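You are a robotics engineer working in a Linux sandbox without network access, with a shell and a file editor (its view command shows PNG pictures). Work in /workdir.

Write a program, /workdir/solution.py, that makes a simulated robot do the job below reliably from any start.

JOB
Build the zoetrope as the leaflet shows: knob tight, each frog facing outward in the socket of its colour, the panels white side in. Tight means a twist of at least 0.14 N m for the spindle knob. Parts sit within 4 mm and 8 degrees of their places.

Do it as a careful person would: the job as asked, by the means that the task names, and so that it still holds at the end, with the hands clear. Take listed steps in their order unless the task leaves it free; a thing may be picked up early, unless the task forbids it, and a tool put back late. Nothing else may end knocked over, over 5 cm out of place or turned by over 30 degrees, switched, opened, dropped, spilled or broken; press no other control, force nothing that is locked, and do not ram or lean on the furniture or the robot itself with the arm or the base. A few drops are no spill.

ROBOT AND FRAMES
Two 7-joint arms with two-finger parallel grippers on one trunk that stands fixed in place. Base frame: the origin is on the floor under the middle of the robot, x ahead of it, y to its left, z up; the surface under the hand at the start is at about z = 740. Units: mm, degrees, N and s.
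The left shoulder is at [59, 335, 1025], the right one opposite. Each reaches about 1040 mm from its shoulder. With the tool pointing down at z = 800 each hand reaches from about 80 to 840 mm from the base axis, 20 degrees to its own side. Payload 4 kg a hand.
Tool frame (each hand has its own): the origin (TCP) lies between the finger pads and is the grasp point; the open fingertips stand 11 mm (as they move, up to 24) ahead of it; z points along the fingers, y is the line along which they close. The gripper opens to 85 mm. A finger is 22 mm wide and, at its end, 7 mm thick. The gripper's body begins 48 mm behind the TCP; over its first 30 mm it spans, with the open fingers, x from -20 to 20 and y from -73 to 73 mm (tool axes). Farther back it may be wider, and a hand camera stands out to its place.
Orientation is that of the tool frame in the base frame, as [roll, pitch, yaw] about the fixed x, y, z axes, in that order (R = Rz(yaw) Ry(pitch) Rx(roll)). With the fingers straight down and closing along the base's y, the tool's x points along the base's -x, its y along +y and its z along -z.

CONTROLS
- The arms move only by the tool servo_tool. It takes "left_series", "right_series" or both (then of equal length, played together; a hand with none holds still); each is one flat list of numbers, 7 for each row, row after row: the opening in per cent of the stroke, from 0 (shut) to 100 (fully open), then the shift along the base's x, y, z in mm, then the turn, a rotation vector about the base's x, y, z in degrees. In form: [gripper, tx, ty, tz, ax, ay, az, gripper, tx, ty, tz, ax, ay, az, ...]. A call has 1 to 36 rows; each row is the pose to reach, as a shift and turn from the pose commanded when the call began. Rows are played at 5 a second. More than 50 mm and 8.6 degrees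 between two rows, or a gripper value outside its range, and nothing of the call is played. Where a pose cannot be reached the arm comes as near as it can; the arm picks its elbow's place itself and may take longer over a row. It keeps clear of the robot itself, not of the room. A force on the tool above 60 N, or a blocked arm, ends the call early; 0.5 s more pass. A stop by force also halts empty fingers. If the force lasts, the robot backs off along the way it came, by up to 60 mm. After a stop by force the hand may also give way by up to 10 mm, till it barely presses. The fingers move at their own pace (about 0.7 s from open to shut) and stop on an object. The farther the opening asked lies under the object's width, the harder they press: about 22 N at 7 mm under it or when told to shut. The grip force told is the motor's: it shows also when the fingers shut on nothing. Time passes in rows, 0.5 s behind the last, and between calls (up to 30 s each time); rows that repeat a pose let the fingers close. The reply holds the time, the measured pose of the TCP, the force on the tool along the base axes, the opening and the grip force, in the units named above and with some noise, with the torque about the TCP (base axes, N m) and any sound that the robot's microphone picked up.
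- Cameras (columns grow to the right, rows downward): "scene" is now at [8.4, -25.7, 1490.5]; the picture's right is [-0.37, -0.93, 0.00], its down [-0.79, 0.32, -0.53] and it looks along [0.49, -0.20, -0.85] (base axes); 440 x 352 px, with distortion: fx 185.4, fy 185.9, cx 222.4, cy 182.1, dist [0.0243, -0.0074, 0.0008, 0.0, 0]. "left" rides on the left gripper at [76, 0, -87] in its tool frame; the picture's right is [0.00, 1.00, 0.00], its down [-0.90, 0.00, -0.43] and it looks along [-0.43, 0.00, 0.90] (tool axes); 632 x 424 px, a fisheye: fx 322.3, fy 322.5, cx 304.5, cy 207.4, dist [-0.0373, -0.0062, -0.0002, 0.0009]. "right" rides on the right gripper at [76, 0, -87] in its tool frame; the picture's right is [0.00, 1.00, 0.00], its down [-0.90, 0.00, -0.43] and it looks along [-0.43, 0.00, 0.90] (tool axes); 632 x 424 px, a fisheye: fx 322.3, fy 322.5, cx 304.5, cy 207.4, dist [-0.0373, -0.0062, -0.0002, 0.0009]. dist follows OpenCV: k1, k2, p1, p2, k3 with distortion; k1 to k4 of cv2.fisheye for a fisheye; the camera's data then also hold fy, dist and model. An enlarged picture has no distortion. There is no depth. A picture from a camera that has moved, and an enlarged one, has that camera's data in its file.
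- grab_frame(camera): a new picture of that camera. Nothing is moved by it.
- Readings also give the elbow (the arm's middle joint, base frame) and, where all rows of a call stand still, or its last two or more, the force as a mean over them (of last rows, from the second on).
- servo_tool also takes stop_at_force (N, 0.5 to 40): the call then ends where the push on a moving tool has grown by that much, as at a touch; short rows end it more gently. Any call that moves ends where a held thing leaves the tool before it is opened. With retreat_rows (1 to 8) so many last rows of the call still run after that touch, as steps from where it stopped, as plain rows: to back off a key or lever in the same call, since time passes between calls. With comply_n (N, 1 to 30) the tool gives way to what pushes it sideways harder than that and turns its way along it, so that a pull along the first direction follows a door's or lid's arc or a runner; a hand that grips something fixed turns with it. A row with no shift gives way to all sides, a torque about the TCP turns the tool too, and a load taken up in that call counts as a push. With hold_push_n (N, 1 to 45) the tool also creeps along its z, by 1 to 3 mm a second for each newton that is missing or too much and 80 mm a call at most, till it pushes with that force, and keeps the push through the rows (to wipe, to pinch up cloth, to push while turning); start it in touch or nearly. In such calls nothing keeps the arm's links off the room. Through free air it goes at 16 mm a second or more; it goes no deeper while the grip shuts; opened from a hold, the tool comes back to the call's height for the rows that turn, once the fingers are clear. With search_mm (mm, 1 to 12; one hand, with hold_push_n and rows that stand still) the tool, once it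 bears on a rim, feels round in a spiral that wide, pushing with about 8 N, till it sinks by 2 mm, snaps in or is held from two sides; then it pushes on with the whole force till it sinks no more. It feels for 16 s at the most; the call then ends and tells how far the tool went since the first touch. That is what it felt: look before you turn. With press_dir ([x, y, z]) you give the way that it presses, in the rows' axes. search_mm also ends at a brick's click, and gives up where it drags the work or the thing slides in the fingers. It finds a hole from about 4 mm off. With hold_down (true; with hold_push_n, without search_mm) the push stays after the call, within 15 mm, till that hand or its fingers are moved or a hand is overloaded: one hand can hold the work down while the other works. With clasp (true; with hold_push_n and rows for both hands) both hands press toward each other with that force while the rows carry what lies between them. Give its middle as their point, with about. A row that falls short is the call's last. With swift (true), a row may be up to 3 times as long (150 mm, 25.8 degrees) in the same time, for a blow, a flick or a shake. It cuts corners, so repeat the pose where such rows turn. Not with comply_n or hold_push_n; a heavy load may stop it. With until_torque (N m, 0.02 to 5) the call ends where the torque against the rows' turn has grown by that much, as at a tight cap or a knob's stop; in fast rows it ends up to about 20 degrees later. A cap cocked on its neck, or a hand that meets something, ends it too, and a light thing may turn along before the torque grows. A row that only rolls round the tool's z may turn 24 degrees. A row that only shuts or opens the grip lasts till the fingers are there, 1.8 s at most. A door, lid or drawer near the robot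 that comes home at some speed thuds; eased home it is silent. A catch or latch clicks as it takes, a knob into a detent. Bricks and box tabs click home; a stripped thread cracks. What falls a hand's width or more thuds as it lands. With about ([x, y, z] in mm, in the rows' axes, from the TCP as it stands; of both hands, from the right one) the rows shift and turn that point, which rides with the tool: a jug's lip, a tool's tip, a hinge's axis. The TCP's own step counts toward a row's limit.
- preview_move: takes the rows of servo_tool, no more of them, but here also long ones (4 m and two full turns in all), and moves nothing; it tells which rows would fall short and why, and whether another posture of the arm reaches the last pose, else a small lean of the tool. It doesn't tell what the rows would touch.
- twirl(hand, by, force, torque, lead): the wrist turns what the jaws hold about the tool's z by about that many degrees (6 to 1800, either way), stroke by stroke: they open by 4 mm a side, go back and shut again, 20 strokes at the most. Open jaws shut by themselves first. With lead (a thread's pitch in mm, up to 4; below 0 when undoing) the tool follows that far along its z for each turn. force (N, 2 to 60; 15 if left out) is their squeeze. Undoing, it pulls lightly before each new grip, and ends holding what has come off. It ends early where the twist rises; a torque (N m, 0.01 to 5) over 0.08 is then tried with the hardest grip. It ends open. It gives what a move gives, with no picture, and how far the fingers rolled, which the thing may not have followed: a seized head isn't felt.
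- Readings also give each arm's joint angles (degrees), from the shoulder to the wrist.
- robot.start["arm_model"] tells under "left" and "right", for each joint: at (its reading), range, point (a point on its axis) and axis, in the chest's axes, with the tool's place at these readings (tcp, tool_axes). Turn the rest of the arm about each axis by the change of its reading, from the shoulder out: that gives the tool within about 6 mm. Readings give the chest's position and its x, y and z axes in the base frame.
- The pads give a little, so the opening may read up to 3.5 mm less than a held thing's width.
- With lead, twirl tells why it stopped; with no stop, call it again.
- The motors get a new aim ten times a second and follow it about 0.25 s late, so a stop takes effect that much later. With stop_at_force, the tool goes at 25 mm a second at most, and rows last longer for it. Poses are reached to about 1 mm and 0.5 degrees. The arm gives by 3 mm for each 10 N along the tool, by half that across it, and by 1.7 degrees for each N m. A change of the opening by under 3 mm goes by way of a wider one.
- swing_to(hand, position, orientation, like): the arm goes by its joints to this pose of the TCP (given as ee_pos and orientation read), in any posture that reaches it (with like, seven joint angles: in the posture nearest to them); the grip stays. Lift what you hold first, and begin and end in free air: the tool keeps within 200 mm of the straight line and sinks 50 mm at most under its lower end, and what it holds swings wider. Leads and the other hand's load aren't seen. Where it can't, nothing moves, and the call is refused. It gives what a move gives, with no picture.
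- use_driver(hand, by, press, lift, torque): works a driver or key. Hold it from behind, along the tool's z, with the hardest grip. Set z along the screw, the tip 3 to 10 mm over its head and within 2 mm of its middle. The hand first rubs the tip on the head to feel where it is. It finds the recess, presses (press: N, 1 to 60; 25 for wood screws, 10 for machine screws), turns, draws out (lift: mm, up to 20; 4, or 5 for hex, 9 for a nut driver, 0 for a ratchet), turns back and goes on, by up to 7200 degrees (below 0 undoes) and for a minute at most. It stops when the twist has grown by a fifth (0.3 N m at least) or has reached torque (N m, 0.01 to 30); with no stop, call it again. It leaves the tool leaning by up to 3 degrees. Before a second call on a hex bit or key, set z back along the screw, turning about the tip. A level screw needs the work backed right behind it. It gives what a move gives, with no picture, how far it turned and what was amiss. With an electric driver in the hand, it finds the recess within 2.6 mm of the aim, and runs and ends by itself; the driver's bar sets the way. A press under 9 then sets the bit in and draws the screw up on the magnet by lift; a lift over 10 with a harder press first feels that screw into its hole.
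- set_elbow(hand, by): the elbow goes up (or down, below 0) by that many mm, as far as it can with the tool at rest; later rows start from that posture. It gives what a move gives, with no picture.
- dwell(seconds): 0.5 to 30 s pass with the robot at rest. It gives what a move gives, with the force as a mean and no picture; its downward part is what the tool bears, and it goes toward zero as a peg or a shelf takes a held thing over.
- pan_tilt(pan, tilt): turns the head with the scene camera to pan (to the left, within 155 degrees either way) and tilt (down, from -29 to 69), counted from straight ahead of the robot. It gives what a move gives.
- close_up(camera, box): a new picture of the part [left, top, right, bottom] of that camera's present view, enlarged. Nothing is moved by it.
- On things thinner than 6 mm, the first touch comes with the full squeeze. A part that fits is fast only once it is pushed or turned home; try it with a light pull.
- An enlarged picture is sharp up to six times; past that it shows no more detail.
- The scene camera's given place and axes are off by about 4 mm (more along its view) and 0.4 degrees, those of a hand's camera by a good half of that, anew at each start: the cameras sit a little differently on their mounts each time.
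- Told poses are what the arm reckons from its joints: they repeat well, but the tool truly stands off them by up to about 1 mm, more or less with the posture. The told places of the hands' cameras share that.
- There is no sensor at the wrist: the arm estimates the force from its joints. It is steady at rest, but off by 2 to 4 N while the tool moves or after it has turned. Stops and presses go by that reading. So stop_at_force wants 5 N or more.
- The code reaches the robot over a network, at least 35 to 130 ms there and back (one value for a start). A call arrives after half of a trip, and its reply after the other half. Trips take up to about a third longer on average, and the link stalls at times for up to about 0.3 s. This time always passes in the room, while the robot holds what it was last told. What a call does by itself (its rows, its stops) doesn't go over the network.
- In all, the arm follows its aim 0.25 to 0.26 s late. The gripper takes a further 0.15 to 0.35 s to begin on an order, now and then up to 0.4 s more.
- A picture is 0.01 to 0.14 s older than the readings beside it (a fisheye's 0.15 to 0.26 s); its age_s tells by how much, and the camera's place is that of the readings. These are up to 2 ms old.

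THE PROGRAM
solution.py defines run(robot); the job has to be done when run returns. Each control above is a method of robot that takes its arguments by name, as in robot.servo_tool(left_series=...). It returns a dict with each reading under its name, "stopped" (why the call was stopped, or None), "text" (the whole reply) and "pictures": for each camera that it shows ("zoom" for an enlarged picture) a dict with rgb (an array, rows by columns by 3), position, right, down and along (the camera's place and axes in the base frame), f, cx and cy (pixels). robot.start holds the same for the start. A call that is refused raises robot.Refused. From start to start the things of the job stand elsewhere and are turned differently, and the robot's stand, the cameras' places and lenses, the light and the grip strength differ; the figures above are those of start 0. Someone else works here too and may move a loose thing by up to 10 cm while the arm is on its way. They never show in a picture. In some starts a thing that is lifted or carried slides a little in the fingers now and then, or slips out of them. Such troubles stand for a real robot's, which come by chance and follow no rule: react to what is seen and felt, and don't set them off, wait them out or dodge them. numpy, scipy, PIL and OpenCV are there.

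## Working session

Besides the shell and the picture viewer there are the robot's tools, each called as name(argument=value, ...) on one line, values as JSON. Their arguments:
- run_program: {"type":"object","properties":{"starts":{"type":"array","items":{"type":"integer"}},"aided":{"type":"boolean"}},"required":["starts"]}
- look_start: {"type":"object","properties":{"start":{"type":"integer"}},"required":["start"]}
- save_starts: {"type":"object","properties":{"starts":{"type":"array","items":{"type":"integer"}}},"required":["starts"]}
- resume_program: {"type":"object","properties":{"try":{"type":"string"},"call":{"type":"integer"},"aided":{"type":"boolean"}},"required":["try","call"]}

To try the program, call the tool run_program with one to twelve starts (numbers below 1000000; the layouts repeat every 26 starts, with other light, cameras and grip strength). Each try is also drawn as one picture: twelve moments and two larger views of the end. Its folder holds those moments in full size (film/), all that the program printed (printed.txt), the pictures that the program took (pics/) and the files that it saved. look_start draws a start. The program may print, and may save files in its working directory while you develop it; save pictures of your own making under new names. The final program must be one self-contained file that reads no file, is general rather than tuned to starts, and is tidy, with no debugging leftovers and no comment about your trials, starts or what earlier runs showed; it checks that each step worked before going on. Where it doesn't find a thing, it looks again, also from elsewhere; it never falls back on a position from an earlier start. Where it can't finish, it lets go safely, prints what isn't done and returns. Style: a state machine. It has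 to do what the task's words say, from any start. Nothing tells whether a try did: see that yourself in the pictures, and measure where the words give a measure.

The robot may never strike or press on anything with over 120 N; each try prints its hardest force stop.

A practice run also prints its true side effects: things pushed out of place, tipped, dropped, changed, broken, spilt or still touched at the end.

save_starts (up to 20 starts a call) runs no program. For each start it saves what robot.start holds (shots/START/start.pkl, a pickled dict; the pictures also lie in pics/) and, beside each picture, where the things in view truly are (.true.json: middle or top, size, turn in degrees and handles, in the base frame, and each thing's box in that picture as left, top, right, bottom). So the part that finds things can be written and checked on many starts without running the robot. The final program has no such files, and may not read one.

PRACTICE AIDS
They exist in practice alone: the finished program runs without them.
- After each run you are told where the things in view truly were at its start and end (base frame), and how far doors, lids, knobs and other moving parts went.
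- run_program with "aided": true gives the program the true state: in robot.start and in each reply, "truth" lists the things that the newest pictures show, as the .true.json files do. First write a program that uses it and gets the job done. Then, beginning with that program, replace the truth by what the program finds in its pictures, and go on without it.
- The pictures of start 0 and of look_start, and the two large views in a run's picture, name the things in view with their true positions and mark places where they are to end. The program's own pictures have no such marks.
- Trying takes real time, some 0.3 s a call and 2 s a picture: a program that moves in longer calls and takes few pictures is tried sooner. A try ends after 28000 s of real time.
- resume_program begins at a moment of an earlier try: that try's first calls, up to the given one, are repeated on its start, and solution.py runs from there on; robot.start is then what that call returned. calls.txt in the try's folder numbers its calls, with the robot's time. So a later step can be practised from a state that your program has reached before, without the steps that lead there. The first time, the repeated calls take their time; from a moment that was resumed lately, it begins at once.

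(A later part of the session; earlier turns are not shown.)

```bash
cd /workdir && cat src/20_robot.py src/30_parts.py
```

```text
# --------------------------------------------------------------------------
# The robot: arms, grippers and cameras
# --------------------------------------------------------------------------

SIDES = ("left", "right")
STROKE = 85.0
PACE = 36.0
LENS = np.array([76.0, 0.0, -87.0])


class Setback(Exception):
    """A step did not work; the state machine looks again and repeats it."""


class NoWay(Setback):
    """An arm cannot get to where it is wanted; it has not moved."""


def fingers_down(yaw, pitch=0.0):
    """Tool axes with the camera side at this heading; pitch lowers the camera side."""
    return turn(UP * yaw) @ np.diag([1.0, -1.0, -1.0]) @ turn(-EY * pitch)


def backed(tool, distance):
    """A tool pose drawn back along the fingers."""
    return tool.shifted(-distance * tool.R[:, 2])


def tip_ahead(width):
    """How far the fingertips stand ahead of the TCP at this opening."""
    return np.sqrt(57.15 ** 2 - (width / 2 - 5) ** 2) - 32.4


def eased(count):
    """Fractions of a move for so many rows, gentle at both ends."""
    t = np.arange(1, count + 1) / count
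    return t if count < 4 else t - 0.35 * np.sin(2 * np.pi * t) / (2 * np.pi)


class Camera:
    """One of the three cameras, with the corrections found for its mount and its colour cast."""

    WIDEST = np.array([1.5, 1.0])

    def __init__(self, rig, name):
        self.rig, self.name = rig, name
        self.error, self.cast = Pose(), np.ones(3)
        self.lens = View(rig.robot.start["pictures"][name]) if name in rig.robot.start["pictures"] else self.frame()

    def frame(self):
        self.lens = View(self.rig.robot.grab_frame(camera=self.name)["pictures"][self.name], self.error, self.cast)
        return self.lens

    def balance(self, view, points, colour=(1.0, 1.0, 1.0)):
        """Finds the colour cast from how one of its views shows points of a known colour."""
        pixels = view.project(points)
        seen = view.sample(pixels[view.shows(pixels)])
        seen = seen[(seen.max(1) < 245) & (seen.min(1) > 25)]
        if len(seen) > 20:
            self.cast = np.clip(self.cast * np.median(seen / seen[:, 1:2], 0) / colour, (0.9, 1, 0.7), (1.35, 1, 1.1))

    def zoom(self, points):
        """A close-up that shows these points, blind where the gripper is."""
        arm, lens = self.rig.arms.get(self.name), self.lens
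        if arm:
            lens.told = arm.pose @ arm.mount
        lens.pose = lens.told @ self.error
        ahead = lens.pose.inv()(points)
        flat = np.clip(ahead[:, :2] / np.maximum(ahead[:, 2:], 1.0), -self.WIDEST, self.WIDEST)
        corners = np.sort(lens.project(lens.pose(block(*zip(flat.min(0), flat.max(0)), [1]))), 0)
        box = np.r_[np.clip(corners[1] - 2, 0, lens.size - 20), np.clip(corners[2] + 2, 20, lens.size)]
        box[2:] = np.maximum(box[2:], box[:2] + 20)
        reply = self.rig.robot.close_up(camera=self.name, box=[int(round(b)) for b in box])
        view = View(reply["pictures"]["zoom"], self.error, self.cast)
        return view.without(arm.clouds) if arm else view


class Arm:
    """One arm: its readings, its reach and its moves."""

    def __init__(self, rig, side):
        self.rig, self.side = rig, side
        self.sign = 1.0 if side == "left" else -1.0
        model = rig.robot.start["arm_model"][side]
        joints = np.array(model["point"])
        self.shoulder = np.r_[joints[0, :2], joints[1, 2]] + rig.reading["chest position"]
        self.upper, self.fore = norm(joints[3] - joints[1]), norm(joints[5] - joints[3])
        self.hand = norm(model["tcp"] - joints[5])
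        self.park = Pose(fingers_down(45 * self.sign), (270, 550 * self.sign, 1110))
        self.opening = min(STROKE, self.width)
        self.camera = Camera(rig, side)
        self.mount = self.pose.inv() @ self.camera.lens.told

    def _read(self, name):
        return np.array(self.rig.reading[f"{self.side}_{name}"], float)

    @property
    def pose(self):
        axes = Rotation.from_euler("xyz", self._read("orientation"), degrees=True).as_matrix()
        return Pose(axes, self._read("ee_pos"))

    @property
    def width(self):
        return float(self._read("grip_width"))

    @property
    def joints(self):
        return self._read("joint angles")

    @property
    def clouds(self):
        """The convex pieces of the gripper, without its camera."""
        return [self.pose(block(*(np.linspace(*span, 5) for span in box[:3]))) for box in jaw_boxes(self.width)]

    def steady_torque(self, count):
        """The torque about the vertical, as the mean of so many readings."""
        return np.mean([self.rig.call("dwell", seconds=0.5)[f"{self.side}_torque"][2] for _ in range(count)])

    # Kinematics, with the elbow straight up and the links' small sideways offsets left out.

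    def posture(self, pose):
        """The joint angles for a pose, and how much farther the arm could stretch."""
        wrist = pose.p - self.hand * pose.R[:, 2] - self.shoulder
        upper, fore = self.upper, self.fore
        bend = np.arccos(np.clip((wrist @ wrist - upper ** 2 - fore ** 2) / (2 * upper * fore), -1, 1))
        lean = angle_between(UP, wrist) - heading([upper + fore * np.cos(bend), fore * np.sin(bend)])
        hand = (turn(UP * heading(wrist)) @ turn(EY * (lean + np.degrees(bend)))).T @ pose.R
        joints = [-self.sign * heading(wrist), lean, 0.0, np.degrees(bend), self.sign * heading(hand[:, 2]),
                  angle_between(UP, hand[:, 2]), -self.sign * heading(hand[2])]
        return np.array(joints), upper + fore - norm(wrist)

    def room(self, *poses, winding=True):
        """How far, in about degrees, the arm stays from its limits at these poses; below 0 they are out of reach."""
        rooms = []
        for pose in poses:
            q, stretch = self.posture(pose)
            rooms += [120 - abs(q[1]), 142 - q[3], (150 - abs(q[4])) / 2, 113 - q[5], q[5] - 12, (stretch - 4) / 2]
            if winding:
                rooms.append((168 - abs(q[6])) / 2)
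        return min(rooms)

    def leg(self, start, end, pace=PACE, wrist=None):
        """The rows of a straight move. Given the last joint's angle, it turns the way that keeps it in range."""
        lean = angle_between(start.R[:, 2], end.R[:, 2]) * unit(np.cross(start.R[:, 2], end.R[:, 2]))
        roll = turn_vector((turn(lean) @ start.R).T @ end.R)[2]

        def at(t):
            return Pose(turn(lean * t) @ start.R @ turn(UP * roll * t), start.p + t * (end.p - start.p))

        if wrist is not None:
            for t in np.linspace(0, 1, 9):
                wrist += wrap(self.posture(at(t))[0][6] - wrist)
            if abs(wrist) > 180:
                roll -= 360 * np.sign(wrist) * self.sign
        count = int(np.ceil(max(norm(end.p - start.p) / pace, np.hypot(norm(lean), roll) / 6.2, 1)))
        return [at(t) for t in eased(count)]

    # Moves.

    def _series(self, rows, origin):
        series, last = [], np.zeros(3)
        for pose in rows:
            short = turn_vector(pose.R @ origin.R.T)
            last = min(short, short - 360 * unit(short), key=lambda vector: norm(vector - last))
            series += [100 * self.opening / STROKE, *(pose.p - origin.p), *last]
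        return {f"{self.side}_series": [float(value) for value in series]}

    def way_home(self):
        """Rows that lead up, over everything on the table, to the parking place."""
        x, y, z = self.pose.p
        high = Pose(self.pose.R, (min(x, 430.0), y, max(z, 1080.0)))
        return self.leg(self.pose, high) + self.leg(high, self.park, wrist=self.joints[6])

    def can_follow(self, rows, onward):
        """Asks the robot whether it can go through these rows from where it is, and on through some more poses."""
        some = [rows[int(k)] for k in np.linspace(0, len(rows) - 1, min(len(rows), 24))] + onward
        try:
            reply = self.rig.robot.preview_move(**self._series(some, self.pose))
        except self.rig.robot.Refused:
            return False
        return "fall short" not in reply["text"]

    def play(self, rows, origin=None, **options):
        """One servo call through these rows; origin is the pose taken as commanded now."""
        return self.rig.call("servo_tool", **self._series(rows, origin or self.pose), **options)

    def follow(self, rows, again=True):
        """Goes through free air and comes to rest at the last row."""
        origin, waiting = self.pose, rows + rows[-1:]
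        while waiting:
            batch = list(itertools.takewhile(lambda pose: origin.gap(pose)[1] < 165, waiting[:36]))
            stopped = self.play(batch, origin)["stopped"]
            if stopped:
                raise Setback(f"the {self.side} arm {stopped}")
            origin, waiting = batch[-1], waiting[len(batch):]
        distance, angle = self.pose.gap(origin)
        if distance > 2.5 or angle > 1.5:
            if not again or norm(self._read("contact_force")) > 10:
                raise Setback(f"the {self.side} arm fell short by {distance:.0f} mm and {angle:.0f} degrees")
            self.follow(self.leg(self.pose, origin), again=False)

    def move(self, target, pace=PACE):
        self.follow(self.leg(self.pose, target, pace))

    def feel(self, target, force, step=2.0):
        """Goes straight toward a pose until it touches something; tells whether it did."""
        return bool(self.play(self.leg(self.pose, target, step)[:36], stop_at_force=force)["stopped"])

    def grip(self, opening):
        self.opening = min(opening, STROKE)
        self.play([self.pose] * 4)

    def swing(self, target):
        """Goes by the joints to a pose, and into the posture that the kinematics above describe."""
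        self.rig.call("swing_to", hand=self.side, position=target.p.tolist(), like=self.posture(target)[0].tolist(),
                      orientation=Rotation.from_matrix(target.R).as_euler("xyz", degrees=True).tolist())

    @property
    def drift(self):
        """How far the shoulder or the wrist has slipped toward its mirrored posture."""
        return 180.0 if self.joints[5] < 0 else abs(self.joints[0] - self.posture(self.pose)[0][0])

    @property
    def parked(self):
        return self.pose.gap(self.park)[0] < 10


class Rig:
    """The robot with its latest readings."""

    def __init__(self, robot):
        self.robot = robot
        self.reading = dict(robot.start)
        self.arms = {}
        for side in SIDES:
            self.arms[side] = Arm(self, side)
        self.head = Camera(self, "scene")

    def call(self, control, **arguments):
        reply = getattr(self.robot, control)(**arguments)
        self.reading.update(reply)
        return reply

    def other(self, arm):
        return self.arms["left" if arm.side == "right" else "right"]
# --------------------------------------------------------------------------
# The things on the table, each in its own frame: origin under its middle, z up
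# --------------------------------------------------------------------------

TABLE, BOARD = 740.0, 11.0
STATIONS = [Pose.upright((0, 0, 0), 45 * k) for k in range(8)]

Grasp = namedtuple("Grasp", "tool opening width cost leeway probe")


def pinch(point, yaw, pitch, depth, opening, width, cost=0.0, leeway=4.5, probe=0.0):
    """A grasp whose fingertips reach past a point by this depth and shut to this width, within the leeway.

    Before they shut, the fingers feel on by probe for what the part lies on.
    """
    axes = fingers_down(yaw, pitch)
    tool = Pose(axes, np.add(point, axes[:, 2] * (depth - tip_ahead(width))))
    return Grasp(tool, opening, width, cost, leeway, probe)


def flanks(radius, low, high, bearing, count):
    """The two sides of an upright cylinder seen from this bearing."""
    return np.concatenate([segment(level(bearing + side) * radius + UP * low,
                                   level(bearing + side) * radius + UP * high, count) for side in (90, -90)])


class Thing:
    """Something with a pose (None while unknown), edges to fit and solids to keep clear of."""

    name = ""
    pose = None
    lines = solids = None

    def edges(self, pose, view):
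        return self.lines


class Board(Thing):
    name = "platter's board"
    lines = rectangle(153, 139, BOARD, 16, 16)
    solids = solid((-153, 153), (-139, 139), (-20, BOARD))


class Rack(Thing):
    """The board with the panels' row of slots along its x and eight small holders beside them."""

    name = "rack"
    SLOTS = [Pose(p=(38 * (k - 3.5), 0, BOARD)) for k in range(8)]
    HOLDERS = [Pose(p=(x, y, BOARD)) for x in (-111, -37, 37, 111) for y in (-100, -175)]
    lines = np.concatenate([placed(Pose(p=-87.5 * EY), Board.lines)]
                           + [placed(holder, rectangle(8, 8, 12, 2, 2)) for holder in HOLDERS]
                           + [segment(slot((0, y, 55)), slot((0, y, 100)), 3) for slot in SLOTS for y in (-38, 38)])
    solids = np.concatenate([moved(Pose(p=-87.5 * EY), Board.solids)]
                            + [solid((-8, 8), (-8, 8), (0, 12), frame=holder) for holder in HOLDERS]
                            + [solid((-6, 6), (-42, 42), (0, 14), frame=slot) for slot in SLOTS])


class Leaflet(Thing):
    """A tent card; the origin is the middle of its front edge."""

    name = "leaflet"
    PAPER = (1.01, 1.0, 0.96)
    FACE = Pose(turn(-60 * EY)) @ Pose(p=151 * EX)
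    CLOUD = FACE(block(np.linspace(-155, 155, 9), np.linspace(-215, 215, 13), [0]))
    lines = placed(FACE, rectangle(151, 210.5, 0, 14, 18))
    solids = np.concatenate([solid((-151, 151), (-211, 211), (-40, 0), frame=FACE),
                             solid((140, 305), (-211, 211), (0, 262))])


class Foot(Thing):
    name = "foot"
    RADIUS, COLLAR, SPINDLE = 87.0, 32.0, 82.0
    COLLAR_CLOUD = np.concatenate([arc(26, 20, 16)[:, 0], arc(26, COLLAR, 16)[:, 0]])
    lines = np.concatenate([arc(RADIUS, 15, 36, 0, 220), arc(RADIUS, 3, 14, 180, 100), arc(22.7, COLLAR, 16)])
    solids = np.concatenate([post(RADIUS, 0, 15), post(65, 0, 22), post(23, 0, COLLAR), post(4, 0, SPINDLE)])

    def edges(self, pose, view):
        bearing = heading(pose.inv()(view.pose.p))
        return np.concatenate([arc(self.RADIUS, 15, 40, bearing + 180, 220), arc(22.7, self.COLLAR, 30, bearing, 240),
                               flanks(3.95, self.COLLAR, 72, bearing, 10), arc(2.0, self.SPINDLE, 10)])


class Part(Thing):
    """A thing that is built in.

    clouds are its convex pieces and body is a set of balls that fills it. All
    of it lies within size of its middle, and it is held at its handle. It goes
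    into its seat along its z, by travel from where it enters; before that it is
    held off along its x by sidestep, so that the seat can be seen. A fit with at
    least the merit sure counts as having found it. misses are the places where
    it was looked for in vain, fumbles the grasps that failed, and barred the
    arms that found no way to it.
    """

    clouds = body = middle = handle = station = None
    size, travel, sidestep, sure = 0.0, 0.0, 0.0, 0.0
    merit, setbacks = 0.0, 0
    misses = fumbles = barred = ()
    fitted = False

    @property
    def place(self):
        return self.pose(self.middle)

    def grasps(self):
        """The grasps, in its own frame, with which it can be built in."""
        raise NotImplementedError

    def spare_grasps(self):
        """Grasps on the first of its solids, which leave room for the other hand to take it over."""
        return []

    def rough_grasps(self):
        """Grasps from above, however it lies now, that will do for moving it to a free place."""
        points, found = self.pose(self.body[:, :3] + self.body[:, 3:] * globe(40)[:, None]).reshape(-1, 3), []
        for yaw, pitch, depth in itertools.product(range(0, 360, 15), (0, -25, 25), (12, 8, 3)):
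            along, across, _ = ((points - self.place) @ fingers_down(yaw)).T
            low, high = np.sort(across[abs(along) < 11])[[0, -1]]
            middle, width = self.place + fingers_down(yaw)[:, 1] * (low + high) / 2, round(high - low)
            if width < STROKE / 2:
                grasp = pinch(middle, yaw, pitch, depth, width + 10, width, width / 3 - depth / 2 + 6, 10)
                found.append(grasp._replace(tool=self.pose.inv() @ grasp.tool))
        return found

    def fumbled(self, grasp):
        """How often a grasp like this one has failed."""
        return sum(np.less(grasp.tool.gap(failed.tool), (3, 20)).all() for failed in self.fumbles)

    def lowest(self, pose):
        return min(pose(cloud)[:, 2].min() for cloud in self.clouds)


class Platter(Part):
    name = "platter"
    RADIUS, FLOOR, RIM, HUB = 120.0, 6.0, 22.0, 40.0
    SOCKETS = [station @ Pose(p=(66, 0, 6)) for station in STATIONS]
    SLOTS = [station @ Pose.upright((106, 0, 6), 180) for station in STATIONS]
    SOCKET = block((-12, 12), (-12, 12), (0, 12))
    SOCKET_LINES = np.concatenate([rectangle(10.85, 10.85, 11, 6, 6), rectangle(5.75, 5.75, 11, 3, 3)])
    SLOT_LINES = rectangle(5.3, 41.3, 16, 2, 12)
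    HUB_GRASP = pinch(UP * HUB, 0, 0, 10, 42, 31.8)
    middle = handle = UP * 20
    size, travel, sure = 120.0, 50.0, 0.45

    def __init__(self):
        self.lines = np.concatenate([placed(socket, self.SOCKET_LINES) for socket in self.SOCKETS]
                                    + [placed(slot, self.SLOT_LINES) for slot in self.SLOTS])
        self.solids = np.concatenate([post(self.RADIUS, 0, self.FLOOR), post(16, 0, self.HUB)]
                                     + [solid((-11, 11), (-11, 11), (0, 11), frame=socket) for socket in self.SOCKETS]
                                     + [solid((-5.3, 5.3), (-42, 42), (0, 16), frame=slot) for slot in self.SLOTS])
        self.clouds = [np.concatenate([arc(self.RADIUS, z, 40)[:, 0] for z in (0, self.RIM)])]
        centres = np.concatenate([arc(radius, 11, radius // 3)[:, 0] for radius in (108, 80, 50, 25)])
        self.body = np.c_[centres, np.full(len(centres), 11.0)]

    def grasps(self):
        return [pinch(UP * self.HUB, yaw, 0, 28, 58, 31.8) for yaw in np.arange(22.5, 360, 45)]


class Knob(Part):
    """A knurled nut with a closed cap on top and a neck below."""

    name, tints = "knob", ("brass", "yellow")
    middle = handle = UP * 16.5
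    size, travel, sure = 25.0, 9.0, 0.6
    LEAD, HEIGHT = 1.25, 26.0
    TWIST_GRASP = pinch(middle, 0, 0, 6, 37, 27.8)
    PROFILE = ((13.6, 9.6), (13.7, 22.0), (13.5, 23.0), (8.25, HEIGHT))
    UPPER_RINGS, LOWER_RINGS = [(8.25, HEIGHT), (12.5, 23.75)], [(7.6, 0.4), (4.3, 0), (3.4, 1.5)]
    clouds = [np.concatenate([arc(radius, z, 60)[:, 0] for radius, z in PROFILE]),
              np.concatenate([arc(7.9, z, 40)[:, 0] for z in (0.4, 10)])]
    solids = np.concatenate([post(7.7, 0, 10), post(13.7, 9.5, 26)])
    body = np.array([(0, 0, 16.5, 14), (0, 0, 7, 7.5)])

    def edges(self, pose, view):
        above = unit(pose.inv()(view.pose.p))[2]
        rings = self.UPPER_RINGS if above > 0.3 else self.LOWER_RINGS if above < -0.3 else []
        return np.concatenate([silhouette(self.clouds, pose, view, 2.0)] + [arc(*ring, 20) for ring in rings])

    def grasps(self):
        return [pinch(self.middle, yaw, 0, depth, opening, 27.8, (45 - opening) / 4 + 11 - depth)
                for yaw in range(0, 360, 20) for depth, opening in ((11, 45), (11, 37), (6, 45), (6, 37), (2, 37))]

    def spare_grasps(self):
        return [pinch(UP * z, yaw, pitch, depth, 29, 15.4) for yaw in range(0, 360, 15)
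                for pitch, z, depth in ((180, 0, 7.5), (90, -3.5, 7), (-90, -3.5, 7))]


class Frog(Part):
    """A frog on a square stem, looking along its x. Each colour shows another moment of the hop."""

    PITCHES = (0, 14, 12, 6, 0, -6, -12, -10)
    STEMS = (27.1, 35.7, 47.9, 58.6, 63.5, 57.2, 46.0, 33.9)
    LEGS = (6.75, 8.1, 10.25, 10.5, 10.2, 10.25, 10.1, 8.0)
    TRUNK = np.array([15.3, 12.35, 9.45])
    size, travel, sure = 50.0, 11.0, 0.7

    def __init__(self, station):
        self.station, self.colour = station, COLOURS[station]
        self.name = f"{self.colour} frog"
        self.tints = ("yellow", "brass") if self.colour == "yellow" else (self.colour,)
        stem, leg = self.STEMS[station], self.LEGS[station]
        self.middle = self.handle = np.array([0.9, 0, stem])
        self.trunk = trunk = Pose(turn(-EY * self.PITCHES[station]), self.middle)
        self.skin = [trunk(lump(0, self.TRUNK, 900, 3.2)), block((-4, 4), (-4, 4), (0, stem))]
        self.eyes = []
        self.solids = [solid((-4, 4), (-4, 4), (0, stem)), solid((-15.3, 15.3), (-12.4, 12.4), (-10, 9.5), 8, trunk)]
        beads = [(x, y, 0, 9.5) for x in (-6, 6) for y in (-3.2, 3.2)]
        for side in (-1, 1):
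            self.skin += [trunk(lump((10.5, 9 * side, -7.9), (3.8, 2.85, 4.5), 120)),
                          trunk(lump((-9, 10.5 * side, -leg), (9, 4.2, leg), 300))]
            self.eyes += [trunk(lump((8, 7 * side, 10.7), 4.7, 200))]
            self.solids += [solid((-17, -1), 10.5 * side + np.array([-4, 4]), (1 - 2 * leg, 0), 4, trunk),
                            moved(trunk @ Pose(p=(8, 7 * side, 0)), post(4.7, 0, 15.2))]
            beads += [(-9 + x, 10.5 * side, z * (leg - 4) - leg, 4.2) for x, z in ((-5, 0), (4, 0), (0, -1), (0, 0))]
            beads += [(10.5, 9 * side, -8.5, 3.6)]
        beads = np.array(beads + [(8, -7, 10.7, 4.7), (8, 7, 10.7, 4.7)])
        self.body = np.r_[balls((0, 0), (0, 0), (0, stem - 5), 4.5), np.c_[trunk(beads[:, :3]), beads[:, 3]]]
        self.clouds, self.solids = self.skin + self.eyes, np.concatenate(self.solids)
        self.bare = min(cloud[:, 2].min() for cloud in self.skin[2:])

    def behind_trunk(self, points, eye):
        sight = points + np.arange(0, 32, 2.0)[:, None, None] * unit(eye - points)
        return np.linalg.norm(self.trunk.inv()(sight) / self.TRUNK, 3.2, -1).min(0) < 1.02

    def skin_edges(self, pose, view, lookalikes=()):
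        """The outline of the skin, except in front of things of the same colour."""
        return silhouette(self.skin, pose, view, 1.6, self.eyes + [pose.inv()(cloud) for cloud in lookalikes])

    def edges(self, pose, view, lookalikes=()):
        rims = silhouette(self.eyes, pose, view, 1.6)
        rims = rims[~self.behind_trunk(rims[:, 0], pose.inv()(view.pose.p))]
        return np.r_[self.skin_edges(pose, view, lookalikes), rims]

    def grasps(self):
        return [pinch(self.middle, yaw, pitch, depth, width + play, width, cost + more + (39 - play - depth) / 4)
                for yaw, width, cost in ((0, 26.5, 0), (180, 26.5, 0), (90, 33, 7), (270, 33, 7))
                for pitch, more in ((0, 0), (15, 2), (30, 6), (-15, 7), (-30, 14))
                for play, depth in itertools.product((17, 10), (22, 16, 10))]

    def spare_grasps(self):
        highest = self.bare - 14
        found = []
        for yaw, pitch, depth in itertools.product(range(0, 360, 15), range(-180, 180, 15), (7, 4.5, 2.5, 1)):
            if abs(pitch) >= 60:
                cost = abs(wrap(yaw, 90)) / 10 + abs(abs(pitch) - 90) / 30 + (7 - depth) / 2
                found += [pinch(UP * z, yaw, pitch, depth, 22, 8, cost + (highest - z) / 8)
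                          for z in np.arange(highest, -5, -4.0)[:4]]
        return found


class Panel(Part):
    """A panel whose white side looks along its x. Its two ends are alike."""

    HALF, HEIGHT = 38.0, 100.0
    middle, handle = UP * 50, UP * 92
    size, travel, sidestep, sure = 72.0, 16.0, -20.0, 0.5
    CORNERS = np.array([(0, -HALF, 0), (0, HALF, 0), (0, HALF, HEIGHT), (0, -HALF, HEIGHT)])
    WHITE = placed(Pose(turn(90 * EY), middle), rectangle(48, 36, 2, 12, 12))
    clouds = [block((-2, 2), (-HALF, HALF), (0, HEIGHT))]
    solids = solid((-2, 2), (-HALF, HALF), (0, HEIGHT))
    body = balls((0, 0), (-HALF, HALF), (0, HEIGHT), 5.0)

    def __init__(self, number):
        self.name = f"panel {number + 1}"
        self.rack_pose = None

    def sunk(self, pose):
        """Up to what height a slot may hide it."""
        return self.travel if pose.tilt < 15 and pose.p[2] < TABLE + Foot.COLLAR + Platter.RIM else -np.inf

    def profile(self, eye):
        """The corners that show, in their order, from a point in its plane; none from any other point."""
        if abs(unit(eye - self.middle)[0]) > 0.1:
            return []
        corners = self.CORNERS[np.argsort(np.cross(unit(self.CORNERS - eye), self.middle - eye)[:, 0])]
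        return corners[((eye - corners) * (corners - self.middle) > 0).any(1)]

    def edges(self, pose, view):
        """Seen edge on, its corners count much."""
        eye = pose.inv()(view.pose.p)
        edges = np.concatenate([silhouette(self.clouds, pose, view, 3.0)]
                               + [segment(corner - EX, corner + EX, 16) for corner in self.profile(eye)]
                               + [self.WHITE] * int(unit(eye - self.middle)[0] > 0.1))
        return edges[edges[:, 0, 2] > self.sunk(pose)]

    def grasps(self):
        return [pinch(self.handle, yaw, pitch, 13, 20, 4, pitch / 4, 2) for yaw in (90, 270) for pitch in (0, 12, 24)]

    def upended(self, pose):
        return pose.swung(180 * EX, self.middle)

    def spare_grasps(self):
        across = [pinch(UP * z, yaw, pitch, depth, STROKE, 2 * self.HALF, (z - 50) / 8 + (8 - depth) / 2, 4.5, 8 - depth)
                  for z in (50, 65, 80) for yaw in (0, 180) for pitch in range(-135, 136, 15) for depth in (8, 3, -1.5)]
        pinches = [pinch((0, self.HALF * np.sin(np.radians(yaw)) * side, z), yaw, side * pitch, 20, 22, 4, 0, 2)
                   for yaw in (90, 270) for side in (-1, 1) for z, pitch in ((65, 90), (100, 45))]
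        found = [grasp for grasp in across + pinches if grasp.tool.inv()(self.CORNERS)[:, 2].min() > -35]
        return found + [grasp._replace(tool=self.upended(Pose()) @ grasp.tool) for grasp in found]


def finger_boxes(opening):
    """The fingers in the tool frame, as spans along x, y and z and the size of balls to fill them."""
    tip, inner = tip_ahead(opening), opening / 2
    return [(xs, sorted(side * np.array(ys)), zs, radius) for side in (-1, 1) for xs, ys, zs, radius in (
        ((-11, 11), (inner, inner + 6.5), (tip - 37.5, tip), 3.25),
        ((-8, 8), (inner + 4, inner + 13.5), (tip - 45, tip - 7), 4.75),
        ((-19, 19), (inner + 2, inner + 32), (-75, tip - 41), 9))]


def jaw_boxes(opening):
    """The fingers and the gripper's body."""
    return finger_boxes(opening) + [
        ((-20, 20), (-46, 46), (-100, -48), 13), ((-20, 20), (-73, 73), (-100, -68), 13),
        ((-55, -30), (-17, 17), (-122, -80), 12), ((-38, 38), (-38, 38), (-175, -97), 25)]


def gripper_boxes(opening):
    """The fingers, the gripper's body, the camera and the wrist."""
    return jaw_boxes(opening) + [((63, 97), (-17, 17), (-117, -83), 12), ((30, 80), (-45, 45), (-175, -128), 20),
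                                 ((-48, 48), (-48, 48), (-370, -150), 48)]


@functools.lru_cache(None)
def gripper_body(opening):
    return np.concatenate([balls(*box) for box in gripper_boxes(opening)])


def gripper_solids(opening):
    return np.concatenate([solid(*box[:3]) for box in gripper_boxes(opening)])


def pad_points(width):
    """Points on the grey sides of the fingers' pads that face the hand camera, in the tool frame."""
    across = width / 2 + np.arange(2, 6)
    return block([11], np.r_[across, -across], tip_ahead(width) - np.arange(10, 34, 2))


def finger_edges(side, width):
    """The edges of one finger's pad, in the tool frame, as the hand camera sees them."""
    tip, inner = tip_ahead(width), width / 2
    lines = [((11, 6.5, -6), (11, 6.5, -37.4), 10), ((9.7, 0.8, -1.65), (9.7, 5.7, -1.65), 8),
             ((4, 0, 0), (-4, 0, 0), 6), ((-11, 0, -7), (-11, 0, -24), 10),
             ((11, 2.3, -37.45), (11, 5.7, -37.45), 3)]
    return np.concatenate([segment(*((np.add(end, (0, inner, tip)) * (1, side, 1)) for end in (a, b)), count)
                           for a, b, count in lines])
```

```bash
cd /workdir && cat src/45_scene.py
```

```text
# --------------------------------------------------------------------------
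# What is known of the table
# --------------------------------------------------------------------------

class Scene:
    """All things on the table, with the poses at which they were last seen."""

    def __init__(self):
        self.foot, self.rack, self.leaflet, self.board = Foot(), Rack(), Leaflet(), Board()
        self.platter, self.knob = Platter(), Knob()
        self.frogs = [Frog(station) for station in range(8)]
        self.panels = [Panel(number) for number in range(8)]
        self.stages = [[self.platter], [self.knob], self.frogs, self.panels]
        self.parts = sum(self.stages, [])
        self.things = [self.foot, self.rack, self.leaflet, self.board] + self.parts

    def solids(self, *left_out):
        return np.concatenate([solid((100, 1500), (-1500, 1500), (TABLE - 100, TABLE))] + [
            moved(thing.pose, thing.solids) for thing in self.things if thing.pose and thing not in left_out])

    def ground(self, point, *left_out):
        """The height of the table, the board or the platter under a point."""
        heights = [TABLE]
        for thing, top in ((self.rack, BOARD), (self.board, BOARD), (self.platter, Platter.FLOOR)):
            if thing.pose and thing not in left_out:
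                inside = distances(thing.solids[:1], thing.pose.inv()([point]) * (1, 1, 0) + UP)[0, 0] < 0
                heights += [thing.pose.p[2] + top] * int(inside)
        return max(heights)

    def on_table(self, point):
        x, y, _ = self.rack.pose.inv()(point)
        return -240 < x < 450 and -1150 < y < 230

    def work_area(self):
        """Spots on the table from the rack to the platter's board."""
        spots = self.rack.pose(block(range(-120, 160, 20), range(-900, -60, 20), [0]))
        return spots[spots[:, 1] > self.board.pose.p[1] - 60]

    def small_loose_parts(self):
        return [part for part in self.frogs + [self.knob] if not part.fitted]

    # Seats.

    def stations(self, part):
        """The places on the platter at which a part may go."""
        if isinstance(part, Panel):
            return sorted(set(range(8)) - {panel.station for panel in self.panels if panel.fitted})
        return [part.station]

    def seat(self, part, station):
        """The pose of a part when it is home. The round parts keep their turn."""
        if part is self.platter:
            return Pose.upright(self.foot.pose(UP * Foot.COLLAR), part.pose.yaw)
        if part is self.knob:
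            return Pose.upright(self.platter.pose(UP * (Platter.HUB + 1)), part.pose.yaw)
        return self.platter.pose @ (Platter.SLOTS if isinstance(part, Panel) else Platter.SOCKETS)[station]

    def is_home(self, part, station):
        seat = self.seat(part, station)
        off = part.place - seat(part.middle)
        return norm(off * (1, 1, 0.85 if off[2] > 0 else 0.3)) < 3.3 and part.pose.gap(seat)[1] < 7

    def near_platter(self, part):
        return self.platter.fitted and norm((part.place - self.platter.place)[:2]) < Platter.RADIUS + 10

    def on_spindle(self, part):
        return norm((part.pose.p - self.foot.pose.p)[:2]) < 4 and part.pose.tilt < 10

    def place_platter(self, pose):
        """Takes note of the platter's pose on the spindle, and so of the foot's and of all that is built in."""
        self.platter.pose = pose
        self.foot.pose = Pose(p=pose.p - UP * Foot.COLLAR)
        for part in self.parts[1:]:
            if part.fitted:
                part.pose = self.seat(part, part.station)

    # Seeing.

    @staticmethod
    def spot_fixture(view, thing, xs, ys, yaws):
        pose, merit = find_fixture(view, thing, xs, ys, yaws)
        if merit < 0.25:
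            raise Setback(f"the {thing.name} was not found")
        thing.pose = pose

    def fill_rack(self):
        for panel, slot in zip(self.panels, Rack.SLOTS):
            panel.pose = panel.rack_pose = self.rack.pose @ slot

    def spot_board(self, view):
        """The platter's board is of the same wood as the rack's."""
        wood = wood_like(view, self.rack.pose(block(range(-140, 141, 10), (-140, -205), [BOARD])),
                         [self.foot.pose(arc(130, 0, 60)[:, 0])])
        view = copy.copy(view)
        view.blind = 1 - cv2.dilate(cv2.morphologyEx(wood.astype(np.uint8), cv2.MORPH_OPEN, disc(15)), disc(15))
        x, y, _ = self.platter.pose.p
        self.board.pose, _ = find_fixture(view, self.board, (x - 160, x + 160), (y - 150, y + 150), range(-10, 11, 2))

    def lookalikes(self, part):
        """The convex bodies, in the base frame, that have the colour of a frog or of the knob."""
        known = [(self.platter, socket(Platter.SOCKET))
                 for socket, colour in zip(Platter.SOCKETS, COLOURS) if colour in part.tints]
        if "brass" in part.tints:
            known += [(self.foot, Foot.COLLAR_CLOUD)] * (not self.platter.fitted)
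            for other in (self.knob, self.frogs[COLOURS.index("yellow")]):
                if other is not part and other.merit > other.sure:
                    known += [(other, cloud) for cloud in other.clouds]
        return [thing.pose(cloud) for thing, cloud in known if thing.pose]

    def sightings(self, views, frog, point):
        return [Sighting(view, frog, point, self.lookalikes(frog)) for view in views]

    def unobstructed(self, views, part, pose):
        """The views, blind where a panel or a part that is built in stands before a part at this pose."""
        others = [other for other in self.parts[1:]
                  if other is not part and other.pose and (other.fitted or isinstance(other, Panel))]
        spots, clear = pose(part.body[::1 + len(part.body) // 20, :3]), []
        for view in views:
            sight = np.concatenate([spots + far * unit(view.pose.p - spots) for far in range(12, 200, 4)])
            clear.append(view.without([other.pose(cloud) for other in others for cloud in other.clouds
                                       if distances(moved(other.pose, other.solids[:2]), sight).min() < 3]))
        return clear

    def patches(self, view, part):
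        """Places in a view that have the colour of a frog or the knob and are nothing else that is known."""
        blind = view.without(self.lookalikes(part) + [self.leaflet.pose(Leaflet.CLOUD)]).blind
        return [blob.place for blob in blobs(view, coloured(view, *part.tints) * (1 - blind), TABLE + 28, 60, 4.0)
                if blob.area < 2500 and self.on_table(blob.place)]

    def stray_panel(self, views, panel):
        """Looks in these views for a panel that is none of the other panels."""
        def is_new(pose):
            place = pose(panel.middle)
            return self.on_table(place) and TABLE - 40 < place[2] < TABLE + 170 and all(
                abs(other.pose.inv()(place) - other.middle) @ (3, 1, 1) > 45
                for other in self.panels if other.pose and other is not panel)

        views = [view.without([self.leaflet.pose(Leaflet.CLOUD)]) for view in views]
        starts = distinct((pose for view in views for pose in panel_poses(view) if is_new(pose)), 30, 3, 5)
        return best_fit(fit for fit in (find_panel(views, panel, pose) for pose in starts) if is_new(fit.pose))

    def spot(self, view, part, within=np.inf):
        """Looks for a part in a view: for a frog or the knob, within so much of where it was seen."""
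        if part is self.platter:
            rough = find_platter(view, TABLE + BOARD)
            return rough if rough.merit > 0.35 else NOTHING
        if isinstance(part, Panel):
            return self.stray_panel([view], part)
        places = [place for place in self.patches(view, part) if not part.pose or norm(place - part.place) < within]
        return best_fit(self.weighed(part, find_knob([view], part, place, self.ground(place)) if part is self.knob
                                     else find_frog(self.sightings([view], part, place), self.ground(place)))
                        for place in places[:4])

    @staticmethod
    def weighed(part, fit):
        """A fit with less merit for each time that the part was looked for there in vain."""
        misses = sum(norm((fit.pose(part.middle) - place)[:2]) < 35 for place in part.misses if fit.pose)
        return fit._replace(merit=fit.merit - 0.1 * misses)

    def foot_has_moved(self, view):
        """Whether a view shows the foot at another place; takes note of it."""
        x, y, _ = self.foot.pose.p
        pose, merit = find_fixture(view, self.foot, (x - 120, x + 120), (y - 120, y + 120), [0])
        collar = view.project(pose(arc(15, Foot.COLLAR, 20)[:, 0]))
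        brass = np.mean(view.sample(collar, coloured(view, *Knob.tints)) * view.shows(collar))
        has_moved = merit > 0.35 and brass > 0.6 and pose.gap(self.foot.pose)[0] > 8
        if has_moved:
            self.foot.pose = pose
        return has_moved

    def refresh(self, view, *left_out):
        """Takes note of the foot, the loose frogs and the knob, if a view shows them clearly."""
        if not self.platter.fitted:
            self.foot_has_moved(view)
        for part in self.small_loose_parts():
            known = part.pose and part.merit > part.sure
            pose, merit = NOTHING if part in left_out else self.spot(view, part, 140 if known else np.inf)
            if merit > part.sure and view.shows(view.project(pose(part.body[:, :3]))).all():
                if not known or merit > part.merit - 0.08 or norm(pose(part.middle) - part.place) > 30:
                    part.pose, part.merit = pose, merit

    def remeasure(self, views, part, pose, axes, how):
        """Measures a part that is near a pose; how tells in what ways it may be off, along and about these axes.

        If it does not fit well that way, it is taken to be askew, provided that this fits clearly better.
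        """
        views, place = self.unobstructed(views, part, pose), pose(part.middle)
        if isinstance(part, Frog):
            refine = functools.partial(refine_frog, self.sightings(views, part, place), reaches=(5, 3, 2), strictness=0.35)
        elif isinstance(part, Panel):
            refine = functools.partial(refine_panel, views, part, reaches=(3, 1.5, 0.8))
        elif part is self.knob:
            refine = functools.partial(fit_pose, knob_views(views, place), part.edges, reaches=(4, 3, 2, 1, 0.8))
        else:
            refine = functools.partial(fit_pose, views, part.edges, reaches=(3, 1.5, 0.8))
        frame = Pose(axes, pose(part.handle))
        fit = refit(refine, pose, frame, how)
        askew = refit(refine, pose, frame, ASKEW) if fit.merit < part.sure + 0.1 else NOTHING
        return askew if askew.merit > max(fit.merit + 0.15, part.sure) else fit

    def measure(self, views, part):
        """The pose of a loose part from two views of the place where it was spotted."""
        clear = self.unobstructed(views, part, part.pose)
        if isinstance(part, Frog):
            fit = find_frog(self.sightings(clear, part, part.pose(part.middle * 0.8)))
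        elif part is self.knob:
            fit = find_knob(clear, part, part.place)
        elif part is self.platter:
            fit = best_fit(find_platter(views[0], TABLE + height) for height in range(0, 80, 11))
            if fit.pose:
                leaning = lean_platter(views, fit.pose)
                fit = best_fit(self.remeasure(views, part, start, np.eye(3), LOOSE)
                               for start in (Pose.upright(leaning.p, leaning.yaw), leaning))
        else:
            fit = self.remeasure(views, part, white_side_first(views, part.pose), np.eye(3), OFFERED)
            if fit.merit < 0.7 or fit.pose.tilt > 5:
                fit = best_fit([fit, self.stray_panel(views, part)])
        return self.grounded(views, part, *fit) if fit.pose else fit

    def grounded(self, views, part, pose, merit):
        """Shifts a pose that is about on the ground along the line of sight onto it, and doubts one in mid-air."""
        sight = pose(part.middle) - np.mean([view.pose.p for view in views], 0)
        drop = self.ground(pose(part.middle), part) - part.lowest(pose)
        if -4.5 < drop < 6:
            return Fit(pose.shifted(sight * drop / sight[2]), merit)
        return Fit(pose, merit * (1.0 if clearance(self.solids(part), part.body, pose) < 12 else 0.75))

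    def check_seat(self, views, part, station):
        """Looks whether a part is home at a station, and takes note of it."""
        seat = self.seat(part, station)
        start = white_side_first(views, seat) if isinstance(part, Panel) else seat
        pose, merit = self.remeasure(views, part, start, fingers_down(seat.yaw), SEATED)
        part.station, part.fitted = station, False
        if merit > 0.75 * part.sure:
            part.pose = pose
            part.fitted = self.is_home(part, station)
        return part.fitted

    def measure_platter(self, views, screens):
        """Finds how the platter now stands on the spindle; screens are convex bodies in front of it."""
        platter = self.platter
        built = [part.pose(cloud) for part in self.parts[1:] if part.fitted for cloud in part.clouds]
        clear = [view.without(screens + built) for view in views]
        (x, y, z), yaw = platter.pose.p, platter.pose.yaw
        refine = functools.partial(fit_pose, clear, platter.edges, reaches=(3, 1.5, 0.8))
        fit = refit(refine, Pose.upright((x, y, z), yaw), Pose(p=(x, y, z)), ON_SPINDLE)
        if fit.merit < 0.75:
            near = np.arange(-9, 10, 3.0)
            starts = [hunt(clear[0], platter.lines[::2], x + near, y + near, yaw + np.arange(-22, 23, 1.5), z),
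                      find_platter(views[0], z, platter.pose.p).pose]
            fit = best_fit([fit] + [refit(refine, start, start, ON_SPINDLE) for start in starts if start])
        if fit.merit < 0.8 * platter.sure:
            raise Setback("the platter was not seen on the spindle")
        self.place_platter(max((fit.pose @ station for station in STATIONS), key=lambda pose: (
            np.mean([socket_merit(view, pose) for view in views]) + 0.08 * (abs(wrap(pose.yaw - yaw)) < 22.5))))
```

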